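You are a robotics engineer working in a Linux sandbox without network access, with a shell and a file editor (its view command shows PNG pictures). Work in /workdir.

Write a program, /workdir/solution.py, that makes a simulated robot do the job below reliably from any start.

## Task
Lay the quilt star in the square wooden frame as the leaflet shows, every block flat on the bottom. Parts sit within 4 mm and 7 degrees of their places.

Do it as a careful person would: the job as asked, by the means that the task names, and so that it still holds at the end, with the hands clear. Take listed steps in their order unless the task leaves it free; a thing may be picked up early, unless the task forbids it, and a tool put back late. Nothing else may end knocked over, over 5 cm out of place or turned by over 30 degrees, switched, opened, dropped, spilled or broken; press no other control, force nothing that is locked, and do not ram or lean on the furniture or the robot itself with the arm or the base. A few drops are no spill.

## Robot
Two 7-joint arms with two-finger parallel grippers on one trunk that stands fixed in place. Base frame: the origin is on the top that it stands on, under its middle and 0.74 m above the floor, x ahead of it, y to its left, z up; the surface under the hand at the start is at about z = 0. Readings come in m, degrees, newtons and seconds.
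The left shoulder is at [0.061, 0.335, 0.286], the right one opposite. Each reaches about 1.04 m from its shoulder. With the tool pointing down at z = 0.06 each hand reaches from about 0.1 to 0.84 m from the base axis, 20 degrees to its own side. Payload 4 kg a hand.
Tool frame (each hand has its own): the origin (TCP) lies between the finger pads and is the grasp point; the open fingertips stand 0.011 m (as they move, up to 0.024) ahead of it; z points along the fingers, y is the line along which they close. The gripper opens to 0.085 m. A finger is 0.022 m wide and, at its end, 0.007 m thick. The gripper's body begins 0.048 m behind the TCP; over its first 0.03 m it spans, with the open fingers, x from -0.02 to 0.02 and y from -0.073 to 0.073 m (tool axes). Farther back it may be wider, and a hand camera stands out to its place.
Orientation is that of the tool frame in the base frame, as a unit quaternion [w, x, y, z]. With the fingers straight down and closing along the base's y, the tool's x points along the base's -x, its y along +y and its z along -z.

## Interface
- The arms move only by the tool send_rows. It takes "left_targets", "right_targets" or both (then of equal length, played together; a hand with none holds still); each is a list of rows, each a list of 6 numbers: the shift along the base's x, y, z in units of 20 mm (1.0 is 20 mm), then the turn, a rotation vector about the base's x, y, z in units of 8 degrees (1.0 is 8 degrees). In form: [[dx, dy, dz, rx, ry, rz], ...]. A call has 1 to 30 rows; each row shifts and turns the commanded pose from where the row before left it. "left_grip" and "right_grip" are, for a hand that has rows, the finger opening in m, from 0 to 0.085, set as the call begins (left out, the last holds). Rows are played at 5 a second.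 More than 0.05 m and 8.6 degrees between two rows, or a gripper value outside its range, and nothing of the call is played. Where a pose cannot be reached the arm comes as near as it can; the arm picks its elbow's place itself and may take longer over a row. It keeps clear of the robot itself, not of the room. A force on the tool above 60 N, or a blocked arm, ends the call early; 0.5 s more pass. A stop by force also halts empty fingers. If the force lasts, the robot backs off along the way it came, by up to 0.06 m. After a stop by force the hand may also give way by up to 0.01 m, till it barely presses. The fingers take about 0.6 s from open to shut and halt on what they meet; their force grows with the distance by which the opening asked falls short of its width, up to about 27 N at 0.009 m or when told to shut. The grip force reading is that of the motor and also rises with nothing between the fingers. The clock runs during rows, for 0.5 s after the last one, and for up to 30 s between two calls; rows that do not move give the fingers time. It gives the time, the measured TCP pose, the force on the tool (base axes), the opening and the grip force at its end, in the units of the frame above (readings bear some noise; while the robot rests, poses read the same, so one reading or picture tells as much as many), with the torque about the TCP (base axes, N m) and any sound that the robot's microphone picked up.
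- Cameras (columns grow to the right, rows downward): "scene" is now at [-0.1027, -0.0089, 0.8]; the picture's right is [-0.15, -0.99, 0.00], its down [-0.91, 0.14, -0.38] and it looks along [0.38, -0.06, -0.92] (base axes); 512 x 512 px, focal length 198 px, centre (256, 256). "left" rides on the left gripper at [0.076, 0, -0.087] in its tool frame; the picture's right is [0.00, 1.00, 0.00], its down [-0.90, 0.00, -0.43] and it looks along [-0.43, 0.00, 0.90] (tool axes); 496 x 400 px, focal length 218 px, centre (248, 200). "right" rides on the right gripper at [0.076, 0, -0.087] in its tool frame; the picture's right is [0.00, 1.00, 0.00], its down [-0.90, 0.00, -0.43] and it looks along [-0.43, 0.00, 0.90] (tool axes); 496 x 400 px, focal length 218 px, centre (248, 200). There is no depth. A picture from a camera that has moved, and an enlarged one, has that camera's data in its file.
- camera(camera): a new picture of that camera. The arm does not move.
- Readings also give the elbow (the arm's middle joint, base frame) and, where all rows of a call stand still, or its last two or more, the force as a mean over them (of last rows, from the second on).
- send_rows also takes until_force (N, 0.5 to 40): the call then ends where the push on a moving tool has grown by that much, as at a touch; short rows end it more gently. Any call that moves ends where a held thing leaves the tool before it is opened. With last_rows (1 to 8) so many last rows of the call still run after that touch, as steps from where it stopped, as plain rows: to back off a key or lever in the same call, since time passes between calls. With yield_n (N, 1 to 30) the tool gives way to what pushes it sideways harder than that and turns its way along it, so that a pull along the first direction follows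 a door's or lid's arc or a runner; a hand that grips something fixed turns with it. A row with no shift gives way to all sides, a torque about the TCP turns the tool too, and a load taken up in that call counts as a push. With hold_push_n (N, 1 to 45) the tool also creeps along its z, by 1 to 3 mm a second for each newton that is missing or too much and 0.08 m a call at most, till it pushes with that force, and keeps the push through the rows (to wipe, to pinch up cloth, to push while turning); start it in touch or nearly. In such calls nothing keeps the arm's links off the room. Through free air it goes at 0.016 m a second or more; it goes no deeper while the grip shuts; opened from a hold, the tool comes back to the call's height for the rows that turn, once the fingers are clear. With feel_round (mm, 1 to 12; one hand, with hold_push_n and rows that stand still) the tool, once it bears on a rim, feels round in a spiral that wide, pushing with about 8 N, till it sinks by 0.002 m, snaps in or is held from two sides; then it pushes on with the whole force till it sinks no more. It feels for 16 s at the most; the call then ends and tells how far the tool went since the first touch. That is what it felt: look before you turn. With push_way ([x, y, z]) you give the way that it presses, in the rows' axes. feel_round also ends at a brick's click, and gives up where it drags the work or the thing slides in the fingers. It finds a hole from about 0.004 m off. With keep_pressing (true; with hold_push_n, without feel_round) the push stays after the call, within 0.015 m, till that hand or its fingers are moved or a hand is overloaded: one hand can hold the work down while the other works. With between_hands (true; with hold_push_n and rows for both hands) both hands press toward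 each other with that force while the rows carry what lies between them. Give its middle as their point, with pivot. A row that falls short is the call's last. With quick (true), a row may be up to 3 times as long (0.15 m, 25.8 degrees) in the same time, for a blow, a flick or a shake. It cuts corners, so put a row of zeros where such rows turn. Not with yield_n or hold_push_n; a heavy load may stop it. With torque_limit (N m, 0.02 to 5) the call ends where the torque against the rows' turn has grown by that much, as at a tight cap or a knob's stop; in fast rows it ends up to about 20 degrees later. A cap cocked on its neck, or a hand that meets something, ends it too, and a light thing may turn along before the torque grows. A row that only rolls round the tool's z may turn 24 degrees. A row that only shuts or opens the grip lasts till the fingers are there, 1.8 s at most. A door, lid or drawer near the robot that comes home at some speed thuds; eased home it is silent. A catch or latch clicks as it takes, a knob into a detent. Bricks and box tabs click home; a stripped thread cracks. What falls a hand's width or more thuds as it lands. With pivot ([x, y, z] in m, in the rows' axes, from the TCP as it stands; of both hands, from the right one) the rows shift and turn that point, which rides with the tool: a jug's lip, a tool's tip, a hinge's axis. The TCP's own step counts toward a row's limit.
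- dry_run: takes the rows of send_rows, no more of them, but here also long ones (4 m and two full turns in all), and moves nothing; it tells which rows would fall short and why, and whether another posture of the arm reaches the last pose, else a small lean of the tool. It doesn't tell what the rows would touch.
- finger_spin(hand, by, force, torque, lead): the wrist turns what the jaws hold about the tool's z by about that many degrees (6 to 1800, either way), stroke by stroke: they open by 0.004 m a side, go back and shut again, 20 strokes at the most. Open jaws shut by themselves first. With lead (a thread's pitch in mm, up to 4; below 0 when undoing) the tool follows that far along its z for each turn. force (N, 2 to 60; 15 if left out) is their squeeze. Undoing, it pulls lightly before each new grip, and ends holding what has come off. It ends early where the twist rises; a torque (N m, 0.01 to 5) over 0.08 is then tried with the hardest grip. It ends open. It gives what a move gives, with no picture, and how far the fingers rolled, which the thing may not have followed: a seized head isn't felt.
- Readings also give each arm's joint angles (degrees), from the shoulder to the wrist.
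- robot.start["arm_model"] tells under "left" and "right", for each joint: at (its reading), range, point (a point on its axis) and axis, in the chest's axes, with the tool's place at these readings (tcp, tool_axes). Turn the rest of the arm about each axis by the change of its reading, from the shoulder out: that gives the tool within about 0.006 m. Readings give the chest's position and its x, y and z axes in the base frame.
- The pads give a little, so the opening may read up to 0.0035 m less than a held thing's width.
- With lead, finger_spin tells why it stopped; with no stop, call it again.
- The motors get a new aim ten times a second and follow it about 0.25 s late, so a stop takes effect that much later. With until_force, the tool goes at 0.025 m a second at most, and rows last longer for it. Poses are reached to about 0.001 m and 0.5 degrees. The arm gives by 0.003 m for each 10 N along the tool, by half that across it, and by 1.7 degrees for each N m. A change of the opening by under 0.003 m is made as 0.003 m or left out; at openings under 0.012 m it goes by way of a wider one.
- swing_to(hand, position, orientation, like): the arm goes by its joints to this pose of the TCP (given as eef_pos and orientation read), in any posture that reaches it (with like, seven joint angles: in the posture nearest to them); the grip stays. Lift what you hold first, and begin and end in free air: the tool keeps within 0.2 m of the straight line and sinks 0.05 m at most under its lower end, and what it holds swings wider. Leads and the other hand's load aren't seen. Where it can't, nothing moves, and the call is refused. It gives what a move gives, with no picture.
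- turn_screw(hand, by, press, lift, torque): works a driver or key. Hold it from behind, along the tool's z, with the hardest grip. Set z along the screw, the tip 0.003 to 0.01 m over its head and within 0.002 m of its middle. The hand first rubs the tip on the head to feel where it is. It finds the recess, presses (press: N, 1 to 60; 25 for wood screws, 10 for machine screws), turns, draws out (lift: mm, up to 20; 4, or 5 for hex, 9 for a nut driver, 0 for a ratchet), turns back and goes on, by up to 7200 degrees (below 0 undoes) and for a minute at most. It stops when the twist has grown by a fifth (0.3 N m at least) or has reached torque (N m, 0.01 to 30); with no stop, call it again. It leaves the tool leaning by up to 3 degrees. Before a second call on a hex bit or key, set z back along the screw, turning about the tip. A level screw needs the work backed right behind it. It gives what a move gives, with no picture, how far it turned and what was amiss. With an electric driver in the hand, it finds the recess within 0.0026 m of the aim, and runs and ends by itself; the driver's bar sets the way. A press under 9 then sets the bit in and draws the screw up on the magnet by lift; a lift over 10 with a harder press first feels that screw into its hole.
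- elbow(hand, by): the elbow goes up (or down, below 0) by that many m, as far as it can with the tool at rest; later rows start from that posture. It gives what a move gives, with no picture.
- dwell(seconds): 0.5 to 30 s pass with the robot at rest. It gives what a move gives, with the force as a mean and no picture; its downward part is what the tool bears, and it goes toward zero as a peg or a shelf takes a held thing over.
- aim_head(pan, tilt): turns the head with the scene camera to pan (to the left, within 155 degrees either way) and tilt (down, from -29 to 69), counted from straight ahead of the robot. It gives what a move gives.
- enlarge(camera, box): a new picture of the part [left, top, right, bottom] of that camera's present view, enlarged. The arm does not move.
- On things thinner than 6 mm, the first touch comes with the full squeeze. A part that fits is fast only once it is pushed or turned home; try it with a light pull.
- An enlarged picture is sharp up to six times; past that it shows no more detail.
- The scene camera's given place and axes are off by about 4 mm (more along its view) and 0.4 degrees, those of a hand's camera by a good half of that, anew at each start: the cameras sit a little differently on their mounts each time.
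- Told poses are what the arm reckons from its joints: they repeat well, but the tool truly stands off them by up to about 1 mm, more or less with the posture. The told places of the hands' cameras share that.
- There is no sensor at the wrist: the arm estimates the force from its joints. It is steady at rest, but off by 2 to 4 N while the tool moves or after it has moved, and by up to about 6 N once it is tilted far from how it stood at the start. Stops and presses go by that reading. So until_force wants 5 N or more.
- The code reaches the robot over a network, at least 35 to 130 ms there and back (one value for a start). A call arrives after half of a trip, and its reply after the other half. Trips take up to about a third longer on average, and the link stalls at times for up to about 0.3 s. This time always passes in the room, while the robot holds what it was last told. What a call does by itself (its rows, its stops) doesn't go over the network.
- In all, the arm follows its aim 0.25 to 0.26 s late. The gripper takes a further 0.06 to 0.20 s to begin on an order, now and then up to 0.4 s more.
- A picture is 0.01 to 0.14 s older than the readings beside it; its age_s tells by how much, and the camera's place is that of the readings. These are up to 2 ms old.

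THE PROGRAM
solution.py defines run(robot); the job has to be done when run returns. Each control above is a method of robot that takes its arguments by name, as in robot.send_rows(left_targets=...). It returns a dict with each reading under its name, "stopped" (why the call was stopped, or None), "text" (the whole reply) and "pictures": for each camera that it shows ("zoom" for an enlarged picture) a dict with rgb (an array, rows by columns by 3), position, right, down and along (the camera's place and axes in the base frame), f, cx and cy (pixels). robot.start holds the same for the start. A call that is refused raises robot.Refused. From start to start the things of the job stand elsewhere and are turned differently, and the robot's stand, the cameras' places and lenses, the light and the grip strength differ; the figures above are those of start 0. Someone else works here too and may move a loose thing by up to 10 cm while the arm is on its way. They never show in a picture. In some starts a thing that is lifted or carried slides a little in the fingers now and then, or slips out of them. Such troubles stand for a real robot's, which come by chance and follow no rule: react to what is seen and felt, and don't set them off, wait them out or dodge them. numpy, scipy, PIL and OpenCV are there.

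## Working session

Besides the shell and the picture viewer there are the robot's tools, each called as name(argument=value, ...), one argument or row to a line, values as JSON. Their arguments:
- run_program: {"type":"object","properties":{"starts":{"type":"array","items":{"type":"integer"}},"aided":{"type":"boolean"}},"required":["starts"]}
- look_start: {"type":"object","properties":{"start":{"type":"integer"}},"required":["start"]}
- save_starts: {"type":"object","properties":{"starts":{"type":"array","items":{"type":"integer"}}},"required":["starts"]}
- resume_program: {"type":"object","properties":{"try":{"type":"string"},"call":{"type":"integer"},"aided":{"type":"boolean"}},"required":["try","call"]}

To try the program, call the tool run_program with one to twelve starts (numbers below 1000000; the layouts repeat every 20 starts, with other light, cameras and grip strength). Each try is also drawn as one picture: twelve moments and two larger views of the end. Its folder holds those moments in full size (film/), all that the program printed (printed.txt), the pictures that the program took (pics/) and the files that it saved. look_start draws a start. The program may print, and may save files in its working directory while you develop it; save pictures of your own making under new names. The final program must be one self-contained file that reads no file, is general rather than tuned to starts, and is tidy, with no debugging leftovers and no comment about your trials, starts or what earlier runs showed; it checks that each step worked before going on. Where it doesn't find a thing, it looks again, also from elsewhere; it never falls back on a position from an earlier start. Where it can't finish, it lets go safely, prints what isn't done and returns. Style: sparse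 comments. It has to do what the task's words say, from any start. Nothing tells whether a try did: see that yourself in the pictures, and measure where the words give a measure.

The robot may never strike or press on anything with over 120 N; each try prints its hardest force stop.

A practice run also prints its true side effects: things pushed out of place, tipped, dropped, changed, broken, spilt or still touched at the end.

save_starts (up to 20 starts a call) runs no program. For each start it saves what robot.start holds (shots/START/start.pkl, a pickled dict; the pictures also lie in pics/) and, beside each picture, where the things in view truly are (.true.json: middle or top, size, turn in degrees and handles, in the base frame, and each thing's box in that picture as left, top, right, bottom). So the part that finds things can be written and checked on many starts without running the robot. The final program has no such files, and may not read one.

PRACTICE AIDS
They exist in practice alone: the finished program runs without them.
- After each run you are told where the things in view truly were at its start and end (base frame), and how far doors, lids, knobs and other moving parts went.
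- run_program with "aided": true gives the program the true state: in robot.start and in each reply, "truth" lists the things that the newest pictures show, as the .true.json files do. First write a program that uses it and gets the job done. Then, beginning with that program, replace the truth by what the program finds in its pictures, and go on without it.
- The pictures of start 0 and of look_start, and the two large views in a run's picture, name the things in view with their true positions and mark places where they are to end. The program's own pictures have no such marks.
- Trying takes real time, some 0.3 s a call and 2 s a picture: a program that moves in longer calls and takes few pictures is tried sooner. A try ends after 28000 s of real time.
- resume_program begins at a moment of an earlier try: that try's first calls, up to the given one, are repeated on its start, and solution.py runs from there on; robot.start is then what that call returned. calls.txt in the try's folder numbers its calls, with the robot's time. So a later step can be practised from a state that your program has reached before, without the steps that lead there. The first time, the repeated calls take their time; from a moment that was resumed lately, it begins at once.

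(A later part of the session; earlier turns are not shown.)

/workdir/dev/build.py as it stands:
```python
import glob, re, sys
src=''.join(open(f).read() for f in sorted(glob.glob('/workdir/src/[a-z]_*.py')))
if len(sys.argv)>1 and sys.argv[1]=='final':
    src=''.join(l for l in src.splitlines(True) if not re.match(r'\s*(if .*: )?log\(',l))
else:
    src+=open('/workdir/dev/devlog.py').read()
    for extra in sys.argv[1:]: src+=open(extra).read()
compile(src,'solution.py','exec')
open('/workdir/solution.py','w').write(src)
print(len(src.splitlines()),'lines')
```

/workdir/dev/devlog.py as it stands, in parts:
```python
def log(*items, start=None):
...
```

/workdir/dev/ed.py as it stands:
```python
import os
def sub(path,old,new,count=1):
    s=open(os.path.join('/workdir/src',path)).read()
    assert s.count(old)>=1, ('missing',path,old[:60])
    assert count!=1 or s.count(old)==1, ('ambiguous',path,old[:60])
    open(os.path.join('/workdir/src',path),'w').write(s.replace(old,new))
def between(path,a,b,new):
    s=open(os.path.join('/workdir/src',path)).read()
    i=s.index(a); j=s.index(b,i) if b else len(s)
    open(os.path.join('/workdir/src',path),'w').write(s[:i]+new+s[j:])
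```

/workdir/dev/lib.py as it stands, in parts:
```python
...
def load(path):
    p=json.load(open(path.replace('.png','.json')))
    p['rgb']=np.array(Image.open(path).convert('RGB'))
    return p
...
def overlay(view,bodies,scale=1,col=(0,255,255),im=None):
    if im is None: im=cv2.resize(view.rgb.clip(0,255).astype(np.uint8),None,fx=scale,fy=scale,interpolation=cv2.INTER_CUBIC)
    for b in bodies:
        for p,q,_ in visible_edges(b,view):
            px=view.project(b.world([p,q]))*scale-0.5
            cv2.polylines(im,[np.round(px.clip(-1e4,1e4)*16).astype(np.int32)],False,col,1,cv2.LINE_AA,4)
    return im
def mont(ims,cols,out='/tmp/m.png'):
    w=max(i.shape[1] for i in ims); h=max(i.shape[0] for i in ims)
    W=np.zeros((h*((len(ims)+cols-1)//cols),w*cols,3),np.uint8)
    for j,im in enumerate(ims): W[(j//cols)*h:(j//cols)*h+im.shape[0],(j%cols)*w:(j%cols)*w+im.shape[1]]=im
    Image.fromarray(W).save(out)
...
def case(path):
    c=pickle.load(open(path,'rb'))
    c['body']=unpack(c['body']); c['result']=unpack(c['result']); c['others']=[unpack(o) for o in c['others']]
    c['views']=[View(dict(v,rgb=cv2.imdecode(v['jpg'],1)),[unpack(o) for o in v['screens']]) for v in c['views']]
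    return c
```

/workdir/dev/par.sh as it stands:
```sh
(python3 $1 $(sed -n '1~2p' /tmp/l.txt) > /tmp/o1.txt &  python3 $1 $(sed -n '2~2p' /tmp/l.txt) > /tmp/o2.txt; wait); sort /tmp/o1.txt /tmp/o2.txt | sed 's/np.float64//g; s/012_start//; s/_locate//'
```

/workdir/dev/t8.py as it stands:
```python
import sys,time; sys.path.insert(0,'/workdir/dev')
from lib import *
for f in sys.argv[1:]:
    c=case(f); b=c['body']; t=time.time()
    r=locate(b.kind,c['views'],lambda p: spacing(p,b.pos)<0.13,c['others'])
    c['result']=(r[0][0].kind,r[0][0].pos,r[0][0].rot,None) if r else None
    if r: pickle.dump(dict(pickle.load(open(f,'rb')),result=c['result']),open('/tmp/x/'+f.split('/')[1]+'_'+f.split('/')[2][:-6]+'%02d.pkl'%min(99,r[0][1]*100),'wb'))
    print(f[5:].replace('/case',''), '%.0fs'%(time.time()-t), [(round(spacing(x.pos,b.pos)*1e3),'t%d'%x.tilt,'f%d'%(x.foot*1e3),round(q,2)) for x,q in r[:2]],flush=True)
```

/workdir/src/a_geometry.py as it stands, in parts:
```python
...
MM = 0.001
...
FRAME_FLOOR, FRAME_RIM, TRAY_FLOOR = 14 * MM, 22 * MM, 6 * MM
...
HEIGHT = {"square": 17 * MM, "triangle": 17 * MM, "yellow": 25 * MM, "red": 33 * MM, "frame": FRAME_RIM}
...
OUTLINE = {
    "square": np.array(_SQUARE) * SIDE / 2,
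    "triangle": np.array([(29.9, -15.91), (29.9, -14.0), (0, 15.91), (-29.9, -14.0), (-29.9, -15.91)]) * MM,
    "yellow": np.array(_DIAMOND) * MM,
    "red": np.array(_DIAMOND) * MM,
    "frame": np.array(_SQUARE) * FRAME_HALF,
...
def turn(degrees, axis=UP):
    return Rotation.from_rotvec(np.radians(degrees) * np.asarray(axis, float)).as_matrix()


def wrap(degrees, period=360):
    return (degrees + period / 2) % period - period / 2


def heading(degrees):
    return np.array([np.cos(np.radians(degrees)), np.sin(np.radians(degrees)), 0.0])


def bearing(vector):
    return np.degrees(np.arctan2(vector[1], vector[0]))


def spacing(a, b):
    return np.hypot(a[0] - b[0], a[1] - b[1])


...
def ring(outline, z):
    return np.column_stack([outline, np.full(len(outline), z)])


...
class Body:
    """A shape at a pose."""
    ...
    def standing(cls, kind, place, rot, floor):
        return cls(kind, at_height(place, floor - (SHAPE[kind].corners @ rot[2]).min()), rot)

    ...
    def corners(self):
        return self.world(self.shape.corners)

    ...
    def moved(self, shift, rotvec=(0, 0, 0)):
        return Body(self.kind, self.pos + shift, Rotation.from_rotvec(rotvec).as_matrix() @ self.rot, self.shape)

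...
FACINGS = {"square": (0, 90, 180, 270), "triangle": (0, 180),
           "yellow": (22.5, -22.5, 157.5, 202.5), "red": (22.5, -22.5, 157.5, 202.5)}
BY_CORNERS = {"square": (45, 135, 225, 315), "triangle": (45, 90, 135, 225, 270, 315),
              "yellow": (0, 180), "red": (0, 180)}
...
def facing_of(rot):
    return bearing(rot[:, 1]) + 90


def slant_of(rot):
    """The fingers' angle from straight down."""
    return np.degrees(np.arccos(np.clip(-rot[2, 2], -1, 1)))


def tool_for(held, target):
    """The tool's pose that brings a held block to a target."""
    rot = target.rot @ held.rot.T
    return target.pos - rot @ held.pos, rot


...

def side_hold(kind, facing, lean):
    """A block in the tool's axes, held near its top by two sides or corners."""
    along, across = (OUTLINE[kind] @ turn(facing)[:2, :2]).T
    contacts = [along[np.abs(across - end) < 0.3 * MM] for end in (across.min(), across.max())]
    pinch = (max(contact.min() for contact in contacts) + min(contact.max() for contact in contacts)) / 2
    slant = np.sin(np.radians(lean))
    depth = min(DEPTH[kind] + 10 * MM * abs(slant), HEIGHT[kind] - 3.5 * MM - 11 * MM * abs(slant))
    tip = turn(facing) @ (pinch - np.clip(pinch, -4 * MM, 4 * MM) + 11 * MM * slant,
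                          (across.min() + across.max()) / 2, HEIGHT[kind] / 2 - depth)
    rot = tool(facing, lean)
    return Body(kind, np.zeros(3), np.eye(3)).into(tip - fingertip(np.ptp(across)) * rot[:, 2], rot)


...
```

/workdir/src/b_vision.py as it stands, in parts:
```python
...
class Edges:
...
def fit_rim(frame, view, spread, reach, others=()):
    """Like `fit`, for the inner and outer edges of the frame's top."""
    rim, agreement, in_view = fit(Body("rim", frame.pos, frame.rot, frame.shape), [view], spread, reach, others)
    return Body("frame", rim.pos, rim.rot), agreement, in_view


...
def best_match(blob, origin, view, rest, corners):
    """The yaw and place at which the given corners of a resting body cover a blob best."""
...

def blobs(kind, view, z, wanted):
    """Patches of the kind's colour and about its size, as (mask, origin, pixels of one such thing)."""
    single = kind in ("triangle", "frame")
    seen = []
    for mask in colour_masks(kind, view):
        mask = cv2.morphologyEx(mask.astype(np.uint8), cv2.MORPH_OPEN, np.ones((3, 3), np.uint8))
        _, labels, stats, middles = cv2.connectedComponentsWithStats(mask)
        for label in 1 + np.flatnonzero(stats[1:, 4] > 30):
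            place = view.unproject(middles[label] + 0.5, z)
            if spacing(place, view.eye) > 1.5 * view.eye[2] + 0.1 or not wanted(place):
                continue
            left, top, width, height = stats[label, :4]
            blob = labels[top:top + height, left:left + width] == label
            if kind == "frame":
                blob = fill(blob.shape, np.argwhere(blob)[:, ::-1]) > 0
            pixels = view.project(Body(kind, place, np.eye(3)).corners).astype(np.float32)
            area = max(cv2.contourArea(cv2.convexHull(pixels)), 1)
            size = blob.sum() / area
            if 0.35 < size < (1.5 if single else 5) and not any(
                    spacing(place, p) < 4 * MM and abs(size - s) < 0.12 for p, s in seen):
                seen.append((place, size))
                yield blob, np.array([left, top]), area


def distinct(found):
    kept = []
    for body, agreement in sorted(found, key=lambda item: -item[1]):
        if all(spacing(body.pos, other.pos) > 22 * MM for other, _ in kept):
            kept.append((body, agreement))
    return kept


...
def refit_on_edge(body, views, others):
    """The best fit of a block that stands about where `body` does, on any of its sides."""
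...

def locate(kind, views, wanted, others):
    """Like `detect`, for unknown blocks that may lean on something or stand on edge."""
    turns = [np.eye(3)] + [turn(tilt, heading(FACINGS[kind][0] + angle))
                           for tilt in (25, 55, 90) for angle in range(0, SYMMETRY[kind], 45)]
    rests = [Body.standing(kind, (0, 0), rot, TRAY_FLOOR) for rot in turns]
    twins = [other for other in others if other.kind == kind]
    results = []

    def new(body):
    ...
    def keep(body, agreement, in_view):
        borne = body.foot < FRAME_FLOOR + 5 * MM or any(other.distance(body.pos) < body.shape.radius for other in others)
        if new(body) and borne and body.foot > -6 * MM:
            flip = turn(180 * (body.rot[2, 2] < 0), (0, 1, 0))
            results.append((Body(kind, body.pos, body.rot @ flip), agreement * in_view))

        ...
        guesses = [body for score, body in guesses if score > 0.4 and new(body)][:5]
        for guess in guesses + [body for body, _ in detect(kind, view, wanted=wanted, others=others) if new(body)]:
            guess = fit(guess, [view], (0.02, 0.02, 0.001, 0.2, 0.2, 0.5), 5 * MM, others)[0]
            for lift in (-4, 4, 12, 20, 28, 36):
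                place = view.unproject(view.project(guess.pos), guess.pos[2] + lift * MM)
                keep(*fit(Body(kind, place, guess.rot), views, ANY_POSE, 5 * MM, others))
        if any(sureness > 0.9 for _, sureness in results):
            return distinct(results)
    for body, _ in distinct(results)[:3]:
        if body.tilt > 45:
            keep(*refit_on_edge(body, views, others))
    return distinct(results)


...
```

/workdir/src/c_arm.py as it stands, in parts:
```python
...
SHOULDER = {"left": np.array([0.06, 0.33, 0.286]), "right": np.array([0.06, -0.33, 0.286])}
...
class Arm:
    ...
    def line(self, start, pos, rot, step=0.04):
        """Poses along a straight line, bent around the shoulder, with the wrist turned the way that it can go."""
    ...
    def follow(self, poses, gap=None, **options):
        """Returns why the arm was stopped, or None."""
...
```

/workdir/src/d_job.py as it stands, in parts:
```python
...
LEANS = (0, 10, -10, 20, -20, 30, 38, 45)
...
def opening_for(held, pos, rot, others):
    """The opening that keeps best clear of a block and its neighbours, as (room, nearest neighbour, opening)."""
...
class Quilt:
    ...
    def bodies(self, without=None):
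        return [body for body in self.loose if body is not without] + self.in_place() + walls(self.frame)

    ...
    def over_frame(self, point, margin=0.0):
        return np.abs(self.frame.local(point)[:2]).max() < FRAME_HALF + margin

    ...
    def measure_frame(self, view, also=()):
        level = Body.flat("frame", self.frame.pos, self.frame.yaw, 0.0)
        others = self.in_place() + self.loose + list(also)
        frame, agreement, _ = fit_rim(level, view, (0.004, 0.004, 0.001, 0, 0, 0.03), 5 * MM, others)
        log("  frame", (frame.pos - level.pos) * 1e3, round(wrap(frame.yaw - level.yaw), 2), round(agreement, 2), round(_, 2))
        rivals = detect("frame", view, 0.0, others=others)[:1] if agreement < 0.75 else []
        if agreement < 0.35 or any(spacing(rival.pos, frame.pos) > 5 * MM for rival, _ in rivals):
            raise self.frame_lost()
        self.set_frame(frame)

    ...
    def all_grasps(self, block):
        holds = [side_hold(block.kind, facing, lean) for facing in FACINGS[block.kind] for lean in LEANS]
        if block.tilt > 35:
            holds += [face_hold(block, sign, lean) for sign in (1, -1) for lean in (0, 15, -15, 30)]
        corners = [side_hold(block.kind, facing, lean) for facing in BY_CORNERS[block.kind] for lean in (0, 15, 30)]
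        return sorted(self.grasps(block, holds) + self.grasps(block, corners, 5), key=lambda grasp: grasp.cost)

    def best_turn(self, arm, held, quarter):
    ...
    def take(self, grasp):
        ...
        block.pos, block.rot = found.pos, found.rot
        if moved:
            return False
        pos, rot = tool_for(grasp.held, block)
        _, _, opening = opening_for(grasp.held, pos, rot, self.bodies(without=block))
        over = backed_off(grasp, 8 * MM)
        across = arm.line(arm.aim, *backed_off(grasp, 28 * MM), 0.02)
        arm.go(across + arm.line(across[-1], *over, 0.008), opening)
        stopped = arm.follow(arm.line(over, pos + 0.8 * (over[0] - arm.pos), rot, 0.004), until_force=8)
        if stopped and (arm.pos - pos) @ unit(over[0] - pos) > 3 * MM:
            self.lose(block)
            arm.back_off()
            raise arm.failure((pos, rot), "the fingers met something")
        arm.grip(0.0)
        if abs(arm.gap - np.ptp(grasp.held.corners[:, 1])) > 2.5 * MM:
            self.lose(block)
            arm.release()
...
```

```bash
cd /workdir && cp -r src bak/src_015 && python3 - <<'E'
import sys; sys.path.insert(0,'dev')
from ed import *
sub('b_vision.py','def blobs(kind, view, z, wanted):','def blobs(kind, view, z, wanted, least=0.35):')
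sub('b_vision.py','if 0.35 < size < (1.5','if least < size < (1.5')
sub('b_vision.py','''def locate(kind, views, wanted, others):''','''def guess_on_edge(views, wanted):
    """Guesses at a triangle on edge from one sloping side, since the other may lie in the shade."""
    rest = Body.standing("triangle", (0, 0), turn(90, (1, 0, 0)), TRAY_FLOOR)
    side = np.vstack([ring(OUTLINE["triangle"][1:3], z * HEIGHT["triangle"]) for z in (-0.5, 0.5)])
    matches = [best_match(blob, origin, view, rest, side)
               for view in views for blob, origin, _ in blobs("triangle", view, rest.pos[2], wanted, 0.15)]
    return [body for body, score in distinct([match[::-1] for match in matches]) if score > 0.6]


def locate(kind, views, wanted, others):''')
sub('b_vision.py','''    for body, _ in distinct(results)[:3]:
        if body.tilt > 45:
            keep(*refit_on_edge(body, views, others))
''','''    upright = [body for body, _ in distinct(results)[:3] if body.tilt > 45]
    if kind == "triangle":
        upright += list(filter(new, guess_on_edge(views, wanted)))[:3]
    for body in upright:
        keep(*refit_on_edge(body, views, others))
''')
E
cat > /tmp/t.py <<'E'
import sys,time; sys.path.insert(0,'/workdir/dev')
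from lib import *
c=case('/tmp/c14.pkl'); b=c['body']
w=lambda p: spacing(p,b.pos)<0.14
t=time.time()
g=guess_on_edge(c['views'],w); print(time.time()-t,[(x.pos.round(3),round(bearing(x.rot[:,0]))) for x in g])
t=time.time()
r=locate('triangle',c['views'],w,c['others']); print(time.time()-t,[(x.pos.round(3),round(x.tilt),round(q,2)) for x,q in r])
E
python3 /tmp/t.py; ls runs | tail -20; ls runs/01[2-5]_*/case_*locate_triangle* | wc -l
```

```text
1.7944998741149902 [(array([0.244, 0.209, 0.022]), 180), (array([0.33 , 0.204, 0.022]), 165), (array([0.427, 0.289, 0.022]), -68), (array([0.449, 0.098, 0.022]), 15), (array([0.219, 0.099, 0.022]), 180), (array([0.295, 0.115, 0.022]), -150), (array([0.281, 0.202, 0.022]), 165), (array([0.47 , 0.106, 0.022]), 180), (array([0.243, 0.083, 0.022]), 142), (array([0.396, 0.222, 0.022]), 82), (array([0.372, 0.126, 0.022]), -90), (array([0.426, 0.214, 0.022]), -75), (array([0.351, 0.282, 0.022]), 112), (array([0.334, 0.298, 0.022]), 112), (array([0.309, 0.156, 0.022]), -150), (array([0.261, 0.182, 0.022]), 158), (array([0.301, 0.283, 0.022]), -150), (array([0.435, 0.258, 0.022]), 75)]
40.8345046043396 [(array([0.328, 0.202, 0.021]), 89, np.float64(0.72)), (array([0.426, 0.114, 0.019]), 89, np.float64(0.39)), (array([0.457, 0.118, 0.037]), 13, np.float64(0.33)), (array([0.434, 0.091, 0.029]), 87, np.float64(0.28)), (array([0.262, 0.091, 0.014]), 90, np.float64(0.24)), (array([0.236, 0.079, 0.022]), 55, np.float64(0.19)), (array([0.242, 0.102, 0.046]), 88, np.float64(0.14)), (array([0.435, 0.258, 0.03 ]), 90, np.float64(0.13)), (array([0.228, 0.207, 0.022]), 90, np.float64(0.07))]
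011_start7
012_start0
012_start10
012_start6
012_start7
012_start8
012_start9
013_start1
014_start11
014_start12
014_start13
014_start14
014_start15
014_start16
015_start11
015_start14
015_start16
015_start17
015_start18
015_start19
116
```

```bash
cd /workdir && sed -i 's/guess_on_edge(views, wanted)))\[:3\]/guess_on_edge(views, wanted)))[:4]/' src/b_vision.py && ls runs/01[45]_*/case_*locate_triangle* > /tmp/l.txt; wc -l /tmp/l.txt; mkdir -p /tmp/x; rm -f /tmp/x/*; (bash dev/par.sh dev/t8.py > /tmp/t8_out.txt 2>&1 &) ; ls runs/015_start11 | grep case | tail -12; grep -n "TROUBLE\|FAIL\|^take\|relocate\|blocked\|DROP" runs/015_start11/printed.txt | tail -50 | cut -c1-170
```

```text
96 /tmp/l.txt
case_039_locate_triangle_92.pkl
case_040_locate_triangle_83.pkl
case_041_locate_triangle_89.pkl
case_042_locate_triangle_87.pkl
case_043_locate_triangle_92.pkl
case_044_locate_triangle_90.pkl
case_045_locate_triangle_87.pkl
case_046_locate_triangle_87.pkl
case_047_locate_triangle_88.pkl
case_048_locate_triangle_84.pkl
case_049_locate_triangle_88.pkl
case_050_locate_triangle_86.pkl
```

```bash
cd /workdir && ls runs/015_start11 | grep -v case; tail -60 runs/015_start11/log.txt 2>/dev/null | cut -c1-200; cat dev/brief.sh; cat dev/locs3.py; cat dev/devlog.py; cat dev/drops.py
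```

```text
calls.txt
film
film.png
log.txt
pics
printed.txt
solution.py
survey frames (([404.8 13.0 7.2],-0.8,0.68))
   noted triangle [415.8 -102.1 10.3] -43.9 2
   noted triangle [225.4 -345.9 10.7] 37 0.96
   noted yellow [411.7 225.2 14.1] 141 1
   noted yellow [332.1 251.5 15.4] 87.4 1
   noted yellow [239.4 342.7 14.9] 100.4 0.95
   noted yellow [484.3 252.7 14.2] 88.4 0.91
   noted red [380.8 -203.7 17.5] 91.4 1
   noted red [308.9 -183.7 17.7] 96 1
   noted red [229.1 -205.5 18.2] 92.4 1
   noted red [226.9 -72.1 17.2] 103.7 1
take left [415.8 -102.1 10.3] -45 slant 55 cost 47.8 open 0.03882
  go l 2558 aim [415.2 -58.2 109.7] err [0.6 -1.0 0.8] [0.1 0.4 0.1] F (-0.3,-1.7,2.6) gap 0.0393 j7 -34.1 el [16.4 7.8 60.7]  
  go l 2560 aim [414.5 -86.6 72.8] err [1.3 -0.6 1.6] [0.2 0.4 0.1] F (0,-0.5,3.1) gap 0.0393 j7 -31.7 el [20.3 4.1 55.6]  
  check [-2.5 -1.8 0.0] 0.1 1 1
  go l 2561 aim [409.8 -90.7 53.0] err [1.6 -0.1 1.0] [0.1 0.4 -0.1] F (0.2,-1.4,1.6) gap 0.0363 j7 -32.4 el [20.4 2.1 53.2]  
  go l 2563 aim [405.6 -93.4 27.1] err [4.3 1.0 20.6] [-0.1 -0.0 0.1] F (0.1,0.5,3.2) gap 0.0363 j7 -31.9 el [20.5 1.4 52.3] stopped in row 4 (left hand): the force on the tool changed by as much as w
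  go l 2564 aim [397.7 -77.0 61.5] err [-0.1 0.2 0.8] [-0.0 -0.0 -0.0] F (0.7,-0.9,2.1) gap 0.0363 j7 -31 el [20.2 2.4 53.7]  
FAIL left [406.9 -93.5 27.9] -45 the fingers met something
TROUBLE the fingers met something
  go l 2569 aim [428.0 -83.7 150.0] err [-0.2 0.5 1.2] [0.4 -0.3 0.1] F (0.5,-1.5,1.8) gap 0.0363 j7 -85.7 el [18.4 6.7 59.0]  
  go l 2572 aim [397.6 -84.6 150.0] err [0.5 0.5 0.4] [0.1 0.3 -0.2] F (1.5,-1.3,1.5) gap 0.0363 j7 -151.7 el [13.2 3.3 57.5]  
  elbow l 0.04 [19.8 10.3 61.2] [0.5 -0.1 1.1]
dry left [390.5 -114.2 150.0] 24 0 left hand would fall short: row 7, 8, 9, 10 (row 7: joint 6, 7 at its end (1 is at the shoulder); short by 0.004 m and 7.0 degrees; another posture of
  go l 2576 aim [389.0 -98.2 150.0] err [0.4 -0.5 0.9] [-0.1 0.2 -0.2] F (1.4,0.7,2) gap 0.0363 j7 -175.4 el [8.1 -4.7 47.1]  
  elbow l 0.14 [8.1 -4.7 47.2] [0.5 0.0 0.8]
   locate triangle 27.6 s (([413.5 -103.4 10.6],13,0.88),([335.3 -131.6 21.8],89,0.5),([360.0 -125.7 44.5],86,0.44))
   case case_049_locate_triangle_88.pkl
relocate triangle [413.3 -104.0 10.3] [413.5 -103.4 10.6] 13 0.88
  loose triangle [413.5 -103.4 10.6] -44 tilt 13 foot -0.2
choose triangle [413.5 -103.4 10.6] -44 3 ((28.8,26.6))
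  go l 2610 aim [210.0 620.0 180.0] err [-0.2 -0.1 -0.5] [-0.6 -0.1 -0.1] F (1.3,-0.7,1.7) gap 0.0363 j7 -130.1 el [31.4 35.8 62.0]  
  elbow l 0.08 [14.1 39.3 69.4] [0.5 0.0 0.4]
survey frames (([404.3 13.0 7.5],-0.8,0.73))
   noted triangle [413.5 -103.4 10.6] -43.6 2
   noted triangle [225.4 -346.0 10.5] 37.2 0.96
   noted yellow [411.9 225.3 13.8] 140.9 1
   noted yellow [332.3 251.5 15.1] 87.3 1
   noted yellow [239.2 342.4 15.4] 100.4 0.93
   noted yellow [484.5 252.6 14.0] 88.4 0.91
   noted red [380.9 -203.7 17.4] 91.4 1
   noted red [308.9 -183.7 17.6] 96.1 1
   noted red [229.1 -205.5 18.3] 92.4 1
   noted red [226.9 -72.0 17.4] 103.7 1
take right [413.5 -103.4 10.6] 91 slant 17 cost 47.9 open 0.05364
  go r 2626 aim [403.9 -98.6 76.8] err [0.8 0.4 0.9] [-0.5 -0.4 0.2] F (0.8,0,1.4) gap 0.054 j7 106.2 el [25.1 -22.1 64.5]  
  check [2.8 -0.4 0.0] -0.3 0.98 1
  go r 2628 aim [406.4 -98.9 56.8] err [1.0 0.8 1.2] [-0.6 -0.4 -0.0] F (1.2,-1,1.3) gap 0.054 j7 108.8 el [26.9 -22.0 63.4]  
  go r 2630 aim [405.2 -99.6 28.8] err [0.7 0.9 10.9] [-0.5 -0.4 -0.1] F (1.2,-3.4,1.8) gap 0.054 j7 111.8 el [28.6 -22.2 62.4] stopped in row 8 (right hand): the force on the tool changed by as much 
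  go r 2631 aim [406.1 -105.4 62.7] err [-0.0 -0.4 0.1] [-0.1 0.1 0.1] F (0.8,-1.6,2) gap 0.054 j7 108.7 el [26.6 -22.7 63.8]  
FAIL right [406.0 -98.9 29.8] 90 the fingers met something
TROUBLE the fingers met something
  go r 2636 aim [397.9 -86.8 150.0] err [-0.5 0.0 -1.0] [-0.1 0.0 0.1] F (0.9,0.2,0.9) gap 0.054 j7 -38.6 el [12.4 -7.4 61.3]  
  go r 2639 aim [395.2 -117.1 150.0] err [-0.2 0.1 -1.0] [0.2 0.2 0.4] F (0.2,0.1,1.5) gap 0.054 j7 27.1 el [15.1 -14.9 65.5]  
  go r 2641 aim [423.8 -127.6 150.0] err [0.2 0.8 -1.2] [-0.2 -0.0 0.1] F (0.8,-0.4,-0.2) gap 0.054 j7 92.6 el [19.3 -19.4 66.1]  
   locate triangle 24.5 s (([416.0 -101.9 10.9],9,0.86),([469.7 -6.0 28.7],49,0.25),([450.2 -20.7 57.8],42,0.15))
   case case_050_locate_triangle_86.pkl
relocate triangle [416.3 -103.7 10.6] [416.0 -101.9 10.9] 9 0.86
  loose triangle [416.0 -101.9 10.9] -44 tilt 9 foot 0.7
  go r 2671 aim [490.0 -430.0 170.0] err [-0.4 0.3 -0.4] [0.5 -0.1 0.2] F (1.2,0.1,2.6) gap 0.054 j7 32.9 el [29.1 -23.7 62.5]  
grep -v "  go\|   seen\|noted\|^lay\|^$\|    miss\|   case\|^  frame\|^  down\|^  held\|^choose\|^swing" $1/log.txt | sed 's/stopped in row \([0-9]*\).*changed by.*/touch\1/' | cut -c1-${2:-150}
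import sys; sys.path.insert(0,'/workdir/dev')
from lib import *
ims=[]
for f in sys.argv[1:]:
    c=case(f); r=c['result']
    for v in c['views']:
        im=overlay(v,[r]); p=v.project(r.pos).astype(int).clip(0,v.size)
        im=np.ascontiguousarray(cv2.copyMakeBorder(im,100,100,100,100,cv2.BORDER_CONSTANT)[p[1]+10:p[1]+190,p[0]+10:p[0]+190])
        cv2.putText(im,f.split('/')[-2][9:]+f.split('/')[-1][4:8]+' %s t%d'%(f[-6:-4],r.tilt),(2,12),0,0.42,(255,255,0),1); ims.append(im)
mont(ims,6)


def log(*items, start=None):
    np.set_printoptions(precision=2, suppress=True, linewidth=250)
    def text(v):
        if isinstance(v, (list, tuple)):
            return "(" + ",".join(text(i) for i in v) + ")"
        if isinstance(v, (float, np.floating)):
            return f"{v:.4g}"
        if isinstance(v, np.ndarray):
            return "[" + " ".join(f"{i:.1f}" for i in v.ravel()) + "]"
        return str(v)
    with open("log.txt", "a") as f:
        print(*map(text, items), file=f)


import pickle, sys as _sys
_fit, _fit_lying, _count = fit, fit_lying, [0]


def _pack(b):
    return (b.kind, b.pos, b.rot, None if b.kind in SHAPE else b.shape.corners)


def _record(tag, body, views, others, result, **more):
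    _count[0] += 1
    name = f"case_{_count[0]:03d}_{tag}_{body.kind}_{round(100 * result[1])}.pkl"
    pickle.dump(dict(body=_pack(body), result=_pack(result[0]), others=[_pack(o) for o in others], **more,
                     views=[dict(jpg=cv2.imencode(".png", v.raw)[1], position=v.eye, right=v.axes[:, 0], down=v.axes[:, 1], along=v.axes[:, 2],
                                 f=v.focal, cx=v.centre[0], cy=v.centre[1], screens=[_pack(o) for o in v.screens]) for v in views]), open(name, "wb"))
    log("   case", name)


_view_init = View.__init__


def _init(self, picture, screens=()):
    _view_init(self, picture, screens)
    self.raw = np.ascontiguousarray(picture["rgb"], np.uint8)


View.__init__ = _init


def fit(body, views, spread=LYING, reach=4 * MM, others=(), axes=np.eye(3)):
    result = _fit(body, views, spread, reach, others, axes)
    tag = _sys._getframe(1).f_code.co_name
    if tag in ("measure_held", "inspect") and result[1] < (0.7 if tag == "inspect" else 0.85) and _count[0] < 25:
        _record(tag, body, views, others, result, spread=spread, reach=reach, axes=axes)
    return result


def fit_lying(body, views, others):
    result = _fit_lying(body, views, others)
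    if result[1] < 0.85 and _count[0] < 25:
        _record("lying", body, views, others, result)
    return result


_locate = locate


def locate(kind, views, wanted, others):
    import time
    t0 = time.process_time()
    result = _locate(kind, views, wanted, others)
    caller = _sys._getframe(1).f_locals
    block = caller.get("block")
    log("   locate", kind, round(time.process_time() - t0, 1), "s", [(b.pos * 1e3, round(b.tilt), round(q, 2)) for b, q in result[:3]])
    if block is not None:
        _record("locate", block, views, others, result[0] if result else (block, 0))
    return result


_go, _rng = Arm.go, [None, 0]


def go(self, poses, gap=None):
    if _rng[0] is None:
        _rng[0] = np.random.default_rng(int(self.robot.start["pictures"]["scene"]["rgb"].sum()))
    rng = _rng[0]
    caller = _sys._getframe(1).f_code.co_name
    if self.held is None or caller != "lay" or len(poses) < 8 or rng.random() > 0.42:
        return _go(self, poses, gap)
    top = max(p[2] for p, _ in poses)
    level = [k for k, (p, _) in enumerate(poses) if p[2] > top - 1e-3]
    k = int(rng.choice(level))
    k = min(k, len(poses) - 2)
    _go(self, poses[:k + 1])
    rest = poses[k + 1:k + 4]
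    if rng.random() < 0.35:
        tilt = self.aim[1] @ turn(rng.choice([-1, 1]) * 35, (1, 0, 0))
        if np.isfinite(self.strain(self.aim[0], tilt)):
            _go(self, self.line(self.aim, self.aim[0] + 0.005 * UP, tilt))
            rest = [self.aim] * 2
    self.follow(rest, self.gap + 0.025)
    log("DROP", self.held.kind, self.pos * 1e3)
    _go(self, self.line(self.aim, self.aim[0] + 0.02 * UP, tool(facing_of(self.rot))))
    raise Trouble("test drop")


Arm.go = go
```

```bash
cd /workdir && cat > /tmp/t.py <<'E'
import sys,time; sys.path.insert(0,'/workdir/dev')
from lib import *
c=case('/workdir/runs/015_start11/case_050_locate_triangle_86.pkl'); r=c['result']
ims=[overlay(v,[r]) for v in c['views']]
mont(ims,3)
print(r.pos, r.rot.round(2), r.corners.round(4))
for o in c['others']: print(o.kind,o.pos.round(3),round(o.yaw))
E
python3 /tmp/t.py; grep -n "^take\|FAIL" runs/015_start11/log.txt | tail -32 | cut -c1-120
```

```text
[ 0.4159783 -0.1019293  0.0109087] [[ 0.71  0.7   0.01]
 [-0.7   0.7   0.16]
 [ 0.11 -0.12  0.99]] [[ 0.4261 -0.1316  0.0242]
 [ 0.4267 -0.1309  0.0241]
 [ 0.4266 -0.0901  0.0175]
 [ 0.3853 -0.0902  0.0179]
 [ 0.3846 -0.0909  0.018 ]
 [ 0.426  -0.1327  0.0237]
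 [ 0.4274 -0.1313  0.0234]
 [ 0.4273 -0.0896  0.0167]
 [ 0.385  -0.0897  0.0171]
 [ 0.3836 -0.091   0.0173]
 [ 0.4259 -0.1351  0.0083]
 [ 0.4273 -0.1338  0.008 ]
 [ 0.4271 -0.092   0.0013]
 [ 0.3848 -0.0921  0.0017]
 [ 0.3835 -0.0935  0.0019]
 [ 0.4259 -0.1343  0.0074]
 [ 0.4266 -0.1336  0.0073]
 [ 0.4264 -0.0928  0.0007]
 [ 0.3851 -0.0929  0.0011]
 [ 0.3845 -0.0936  0.0012]]
triangle [ 0.225 -0.346  0.011] 37
yellow [0.412 0.225 0.014] 141
yellow [0.332 0.252 0.015] 87
yellow [0.239 0.342 0.015] 100
yellow [0.484 0.253 0.014] 88
red [ 0.381 -0.204  0.017] 91
red [ 0.309 -0.184  0.018] 96
red [ 0.229 -0.205  0.018] 92
red [ 0.227 -0.072  0.017] 104
square [0.461 0.068 0.022] -92
square [ 0.349 -0.04   0.023] -91
square [0.349 0.07  0.023] -91
square [ 0.459 -0.044  0.023] -1
triangle [0.405 0.076 0.023] 179
triangle [0.341 0.014 0.022] -91
wall [0.404 0.013 0.011] -1
wall [0.404 0.013 0.011] 89
wall [0.404 0.013 0.011] 179
wall [0.404 0.013 0.011] -91
1288:take right [415.5 -101.9 11.0] -45 slant 13 cost 43.5 open 0.03582
1294:FAIL right [417.2 -96.2 35.9] -46 the fingers met something
1317:take right [415.7 -101.8 10.5] 134 slant 19 cost 44.2 open 0.04182
1323:FAIL right [415.7 -96.3 33.3] 134 the fingers met something
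1345:take right [415.6 -102.2 11.7] -46 slant 23 cost 44.8 open 0.04182
1351:FAIL right [415.1 -93.9 34.0] -46 the fingers met something
1373:take right [415.1 -102.0 10.2] 135 slant 18 cost 45.6 open 0.03582
1379:FAIL right [420.7 -101.6 31.0] 134 the fingers met something
1401:take left [415.6 -101.9 11.7] -46 slant 26 cost 45.4 open 0.04182
1407:FAIL left [412.0 -97.0 32.0] -45 the fingers met something
1429:take left [413.9 -103.2 11.7] -45 slant 13 cost 44 open 0.03582
1435:FAIL left [413.6 -98.1 36.7] -45 the fingers met something
1457:take right [414.1 -103.7 12.5] 90 slant 1 cost 44.9 open 0.05364
1463:FAIL right [404.5 -94.0 31.6] 92 the fingers met something
1485:take right [415.3 -102.2 11.2] 135 slant 29 cost 46.1 open 0.04182
1491:FAIL right [413.5 -93.9 31.1] 134 the fingers met something
1513:take right [416.6 -102.3 12.2] -46 slant 33 cost 46.6 open 0.04182
1519:FAIL right [412.8 -92.8 31.5] -46 the fingers met something
1541:take left [416.1 -102.5 12.7] -46 slant 36 cost 46.6 open 0.04182
1547:FAIL left [410.4 -94.8 31.5] -45 the fingers met something
1569:take left [413.8 -103.4 11.2] 1 slant 14 cost 47.1 open 0.04764
1575:FAIL left [419.9 -108.8 37.1] 0 the fingers met something
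1597:take right [413.5 -103.3 11.1] 0 slant 14 cost 47 open 0.04764
1603:FAIL right [422.6 -106.7 36.7] -1 the fingers met something
1625:take left [416.0 -102.0 10.2] -45 slant 45 cost 47.5 open 0.03582
1632:FAIL left [408.0 -95.1 29.5] -45 the fingers met something
1655:take right [413.8 -103.7 12.3] -45 slant 41 cost 47.2 open 0.03582
1661:FAIL right [411.1 -91.5 31.5] -45 the fingers met something
1683:take left [415.8 -102.1 10.3] -45 slant 55 cost 47.8 open 0.03882
1690:FAIL left [406.9 -93.5 27.9] -45 the fingers met something
1716:take right [413.5 -103.4 10.6] 91 slant 17 cost 47.9 open 0.05364
1722:FAIL right [406.0 -98.9 29.8] 90 the fingers met something
```

View /tmp/m.png

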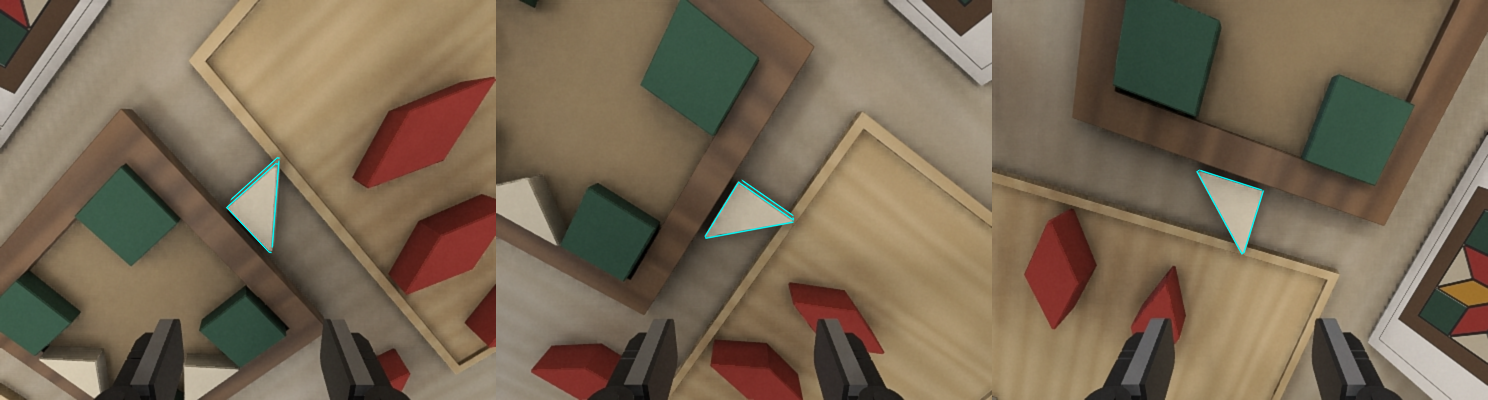

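```bash
cd /workdir && python3 - <<'E'
import sys; sys.path.insert(0,'dev')
from ed import *
sub('a_geometry.py','''def side_hold(kind, facing, lean):
    """A block in the tool's axes, held near its top by two sides or corners."""''','''def side_hold(kind, facing, lean, offset=None):
    """A block in the tool's axes, held near its top by two sides or corners, with the pads offset from the pinch."""''')
sub('a_geometry.py','''    slant = np.sin(np.radians(lean))
''','''    if offset is None:
        offset = -np.clip(pinch, -4 * MM, 4 * MM)
    slant = np.sin(np.radians(lean))
''')
sub('a_geometry.py','''    tip = turn(facing) @ (pinch - np.clip(pinch, -4 * MM, 4 * MM) + 11 * MM * slant,
                          (across.min() + across.max()) / 2, HEIGHT[kind] / 2 - depth)
''','''    tip = turn(facing) @ (pinch + offset + 11 * MM * slant, (across.min() + across.max()) / 2, HEIGHT[kind] / 2 - depth)
''')
sub('d_job.py','''        holds = [side_hold(block.kind, facing, lean) for facing in FACINGS[block.kind] for lean in LEANS]
''','''        kind = block.kind
        holds = [side_hold(kind, facing, lean) for facing in FACINGS[kind] for lean in LEANS]
''')
sub('d_job.py','''        corners = [side_hold(block.kind, facing, lean) for facing in BY_CORNERS[block.kind] for lean in (0, 15, 30)]
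        return sorted(self.grasps(block, holds) + self.grasps(block, corners, 5), key=lambda grasp: grasp.cost)
''','''        corners = [side_hold(kind, facing, lean) for facing in BY_CORNERS[kind] for lean in (0, 15, 30)]
        narrow = [side_hold(kind, facing, lean, offset * MM) for facing in FACINGS[kind] + BY_CORNERS[kind]
                  for lean in (0, 10, -10) for offset in (-11, -8, 8, 11)]
        grasps = self.grasps(block, holds) + self.grasps(block, corners, 5) + self.grasps(block, narrow, 14)
        return sorted(grasps, key=lambda grasp: grasp.cost)
''')
E
cat > /tmp/t.py <<'E'
import sys,time; sys.path.insert(0,'/workdir/dev')
from lib import *
class R: pass
R.start=pickle.load(open('/workdir/shots/11/start.pkl','rb'))
for f in ('050_locate_triangle_86','049_locate_triangle_88','043_locate_triangle_92'):
    c=case('/workdir/runs/015_start11/case_%s.pkl'%f); r=c['result']
    q=Quilt(R); q.loose=[o for o in c['others'] if o.kind!='wall']+[r]
    w=[o for o in c['others'] if o.kind=='wall'][0]; q.frame=Body('frame',w.pos,w.rot)
    t=time.time(); G=q.all_grasps(r); print(time.time()-t)
    for g in G[:6]:
        pos,rot=tool_for(g.held,r)
        print(round(g.cost,1),g.arm.side,round(facing_of(rot)),round(slant_of(rot)),(pos*1e3).round(1),(g.held.pos*1e3).round(1),round(opening_for(g.held,pos,rot,q.bodies(r))[0]*1e3,1))
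E
python3 /tmp/t.py
```

```text
0.4211430549621582
14.6 right 90 1 [ 405.6 -101.4   33.2] [-0.8 10.6 22.2] 2.5
14.6 left -90 1 [ 405.6 -101.4   33.2] [  0.8 -10.6  22.2] 2.5
15.5 right 90 9 [405.6 -99.2  34.9] [ 1.1 10.6 24. ] 2.4
15.5 left -90 9 [405.6 -99.2  34.9] [ -1.1 -10.6  24. ] 2.4
15.7 right -90 1 [ 405.6 -101.4   33.2] [  0.8 -10.6  22.2] 2.5
16.2 right 90 19 [405.6 -97.7  32.6] [ 3.  10.6 21.8] 3.0
0.41762304306030273
14.5 right 91 3 [ 403.2 -101.4   32.9] [-0.8 10.6 22.2] 3.1
14.5 left -89 3 [ 403.2 -101.4   32.9] [  0.8 -10.6  22.2] 3.1
15.7 right 91 13 [403.2 -99.   34.4] [ 1.1 10.6 24. ] 2.8
15.7 left -89 13 [403.2 -99.   34.4] [ -1.1 -10.6  24. ] 2.8
15.7 right -89 3 [ 403.2 -101.4   32.9] [  0.8 -10.6  22.2] 3.1
16.6 right 91 23 [403.2 -97.6  32. ] [ 3.  10.6 21.8] 2.9
0.39935731887817383
15.8 left -89 9 [404.6 -98.7  34.1] [  0.8 -10.6  22.2] 1.6
15.8 right 91 9 [404.6 -98.7  34.1] [-0.8 10.6 22.2] 1.6
16.9 left -89 19 [404.5 -96.2  35.4] [ -1.1 -10.6  24. ] 1.5
16.9 right 91 19 [404.5 -96.2  35.4] [ 1.1 10.6 24. ] 1.5
17.2 right -89 9 [404.6 -98.7  34.1] [  0.8 -10.6  22.2] 1.6
17.6 left -89 29 [404.6 -95.1  32.9] [ -3.  -10.6  21.8] 2.0
```

```bash
cd /workdir && python3 - <<'E'
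import sys; sys.path.insert(0,'dev')
from ed import *
between('d_job.py','        frame, agreement, _ = fit_rim(level, view','        rivals = detect','''
        def fit_from(shift):
            return fit_rim(level.moved(shift), view, (0.004, 0.004, 0.001, 0, 0, 0.03), 5 * MM, others)[:2]

        frame, agreement = fit_from(0.0)
        log("  frame", (frame.pos - level.pos) * 1e3, round(wrap(frame.yaw - level.yaw), 2), round(agreement, 2))
        if agreement < 0.75:
            shifts = [far * MM * heading(level.yaw + angle) for far in (6, 12) for angle in range(0, 360, 45)]
            pushed, better = max(map(fit_from, shifts), key=lambda result: result[1])
            log("  PUSHED?", (pushed.pos - level.pos) * 1e3, round(wrap(pushed.yaw - level.yaw), 2), round(better, 2))
            if better > agreement + 0.15:
                frame, agreement = pushed, better
''')
sub('d_job.py','''        stopped = arm.follow(arm.line(over, pos + 0.8''','''        if self.over_frame(block.pos, 0.04):
            self.inspected = False
        stopped = arm.follow(arm.line(over, pos + 0.8''')
E
sed -n '/def measure_frame/,/def overlook/p' src/d_job.py; cat dev/t10.py; grep -n "^take right \[415.5" -A2 runs/015_start11/log.txt | cut -c1-100; sed -n 1270,1288p runs/015_start11/log.txt | cut -c1-120; head -5 runs/015_start11/calls.txt; cat /tmp/o1.txt /tmp/o2.txt | wc -l
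```

```text
    def measure_frame(self, view, also=()):
        level = Body.flat("frame", self.frame.pos, self.frame.yaw, 0.0)
        others = self.in_place() + self.loose + list(also)

        def fit_from(shift):
            return fit_rim(level.moved(shift), view, (0.004, 0.004, 0.001, 0, 0, 0.03), 5 * MM, others)[:2]

        frame, agreement = fit_from(0.0)
        log("  frame", (frame.pos - level.pos) * 1e3, round(wrap(frame.yaw - level.yaw), 2), round(agreement, 2))
        if agreement < 0.75:
            shifts = [far * MM * heading(level.yaw + angle) for far in (6, 12) for angle in range(0, 360, 45)]
            pushed, better = max(map(fit_from, shifts), key=lambda result: result[1])
            log("  PUSHED?", (pushed.pos - level.pos) * 1e3, round(wrap(pushed.yaw - level.yaw), 2), round(better, 2))
            if better > agreement + 0.15:
                frame, agreement = pushed, better
        rivals = detect("frame", view, 0.0, others=others)[:1] if agreement < 0.75 else []
        if agreement < 0.35 or any(spacing(rival.pos, frame.pos) > 5 * MM for rival, _ in rivals):
            raise self.frame_lost()
        self.set_frame(frame)

    def overlook(self, arm, place, angle, height, radius):
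import sys,time; sys.path.insert(0,'/workdir/dev')
from lib import *
import re
for d in sys.argv[1:]:
    s=int(d.split('start')[1]); T=[b for b in truth(s) if b.kind=='frame'][0]
    fs=sorted(glob.glob(d+'/pics/*zoom.png'))
    vs=[View(load(f)) for f in fs[:30]]
    head=[v for v in vs if v.eye[2]>0.6][:3]
    r=distinct([i for v in head for i in detect('frame',v,0.0)])
    hand=[v for v in vs if v.eye[2]<0.6][:3]
    t=time.time()
    q=[[round(x[1],2) for x in detect('frame',v,0.0)] for v in hand]
    e,f=calibrate(hand)
    old=re.search(r'calibrated \w+ (\[.*?\])',open(d+'/log.txt').read())[1]
    print(d[5:],[((b.pos-T.pos)[:2]*1e3).round().tolist()+[round(float(a),2)] for b,a in r], np.ravel(sum(q,[])), None if e is None else ((e*1e3).round(1).tolist(),((f.pos-T.pos)[:2]*1e3).round(1).tolist(),round(float(wrap(f.yaw-T.yaw,90)),1)), old,flush=True)
1288:take right [415.5 -101.9 11.0] -45 slant 13 cost 43.5 open 0.03582
1289-  go r 1749 aim [422.3 -90.8 74.1] err [-1.1 -0.4 -0.5] [-0.2 -0.0 -0.4] F (1.9,0.9,2.9) gap 0.
1290-  check [0.3 -0.0 0.0] -0.5 0.96 1
  go r 1712 aim [424.1 -126.1 150.0] err [-0.1 0.8 -0.7] [0.1 -0.2 0.0] F (1.1,0.1,2) gap 0.0389 j7 91.9 el [19.3 -19.7 
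   locate triangle 16.5 s (([415.5 -101.9 11.0],13,0.91))
   case case_034_locate_triangle_91.pkl
relocate triangle [416.5 -102.3 11.6] [415.5 -101.9 11.0] 13 0.91
  loose triangle [415.5 -101.9 11.0] -44 tilt 13 foot -0.2
choose triangle [415.5 -101.9 11.0] -44 3 ((28.8,26.6))
  go r 1734 aim [490.0 -430.0 170.0] err [-0.8 -0.4 0.3] [-0.1 0.0 -0.2] F (2.3,-0.6,0.9) gap 0.0389 j7 31.6 el [28.9 -2
survey frames (([408.0 13.9 2.3],-0.8,0.67))
   noted triangle [415.5 -101.9 11.0] -44.1 2
   noted triangle [225.4 -345.6 11.0] 36.9 0.96
   noted yellow [411.8 225.2 14.0] 141 1
   noted yellow [332.3 251.6 15.1] 87.4 0.98
   noted yellow [239.4 342.7 14.8] 100.4 0.93
   noted yellow [484.3 252.6 14.2] 88.4 0.91
   noted red [380.9 -203.7 17.5] 91.4 1
   noted red [308.9 -183.7 17.7] 96 1
   noted red [229.1 -205.5 18.2] 92.4 1
   noted red [226.9 -72.1 17.3] 103.7 1
take right [415.5 -101.9 11.0] -45 slant 13 cost 43.5 open 0.03582
1 1.4 s send_rows
2 2.5 s send_rows
3 10.2 s swing_to
4 18.0 s swing_to
5 19.2 s aim_head
4
```

```bash
cd /workdir && ls dev; awk '$2>1730 && $2<1750' runs/015_start11/calls.txt; cat > dev/resume.py <<'E'


_run = run


def run(robot):
    pictures = {side: robot.camera(camera=side)["pictures"][side] for side in SHOULDER}
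    reply = robot.dwell(seconds=0.5)
    robot.start = dict(reply, pictures=pictures)
    _run(robot)
E
python3 dev/build.py dev/resume.py
```

```text
a.png
base.py
brief.sh
build.py
cases.py
devlog.py
drops.py
ed.py
elbows.py
lib.py
locs.py
locs3.py
m0.png
m1.png
mont.py
par.sh
show.sh
stats.py
sum.sh
t1.py
t10.py
t2.py
t3.py
t4.py
t5.py
t6.py
t7.py
t8.py
t9.py
t_frame.py
vis.py
x_lean.py
948 1733.9 s send_rows
949 1733.9 s enlarge
950 1734.0 s enlarge
951 1734.1 s enlarge
952 1746.2 s dry_run
953 1749.2 s send_rows
954 1749.2 s enlarge
1729 lines
```

resume_program(
  try="015_start11",
  call=948,
)

```text
start 11: the program ran to its end; ended at 3149 s after 914 calls; force stops 0; side effects: none; picture: runs/016_start11/film.png
truly, at the start (base frame, m): square wooden frame middle [0.408, 0.002, 0.011], turned -90.0 degrees; square block middle [0.176, 0.367, 0.009], turned 142.0 degrees; square block middle [0.337, 0.366, 0.015], turned -93.0 degrees; square block middle [0.413, 0.366, 0.015], turned -89.0 degrees; square block middle [0.489, 0.366, 0.015], turned -92.0 degrees; triangle block middle [0.227, -0.345, 0.015], turned 36.0 degrees; triangle block middle [0.288, -0.286, 0.015], turned 89.0 degrees; triangle block middle [0.367, -0.29, 0.015], turned -63.0 degrees; triangle block middle [0.459, -0.319, 0.015], turned -92.0 degrees; yellow diamond block middle [0.244, 0.344, 0.019], turned -80.0 degrees; yellow diamond block middle [0.337, 0.253, 0.019], turned -93.0 degrees; yellow diamond block middle [0.416, 0.226, 0.019], turned 141.0 degrees; yellow diamond block middle [0.489, 0.253, 0.019], turned -92.0 degrees; red diamond block middle [0.231, -0.203, 0.023], turned -88.0 degrees; red diamond block middle [0.311, -0.182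, 0.023], turned 96.0 degrees; red diamond block middle [0.383, -0.203, 0.023], turned -89.0 degrees
truly, at the end (base frame, m): square wooden frame middle [0.408, 0.016, 0.011], turned -91.0 degrees; square block middle [0.353, 0.073, 0.023], turned 89.0 degrees; square block middle [0.465, 0.07, 0.023], turned 178.0 degrees; square block middle [0.464, -0.041, 0.023], turned 179.0 degrees; square block middle [0.352, -0.039, 0.023], turned -91.0 degrees; triangle block middle [0.347, 0.016, 0.023], turned -91.0 degrees; triangle block middle [0.41, 0.079, 0.023], turned 179.0 degrees; triangle block middle [0.471, 0.014, 0.023], turned 89.0 degrees; triangle block middle [0.407, -0.047, 0.023], turned -1.0 degrees; yellow diamond block middle [0.244, 0.344, 0.019], turned -80.0 degrees; yellow diamond block middle [0.425, -0.025, 0.027], turned -69.0 degrees; yellow diamond block middle [0.325, 0.264, 0.019], turned -158.0 degrees; yellow diamond block middle [0.393, 0.056, 0.027], turned -68.0 degrees; red diamond block middle [0.231, -0.203, 0.023], turned -88.0 degrees; red diamond block middle [0.311, -0.182, 0.023], turned 96.0 degrees; red diamond block middle [0.383, -0.203, 0.023], turned -89.0 degrees
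Not done. Blocks not in their places: 2 yellow, 4 red. Last setback: a square block was not found.
```

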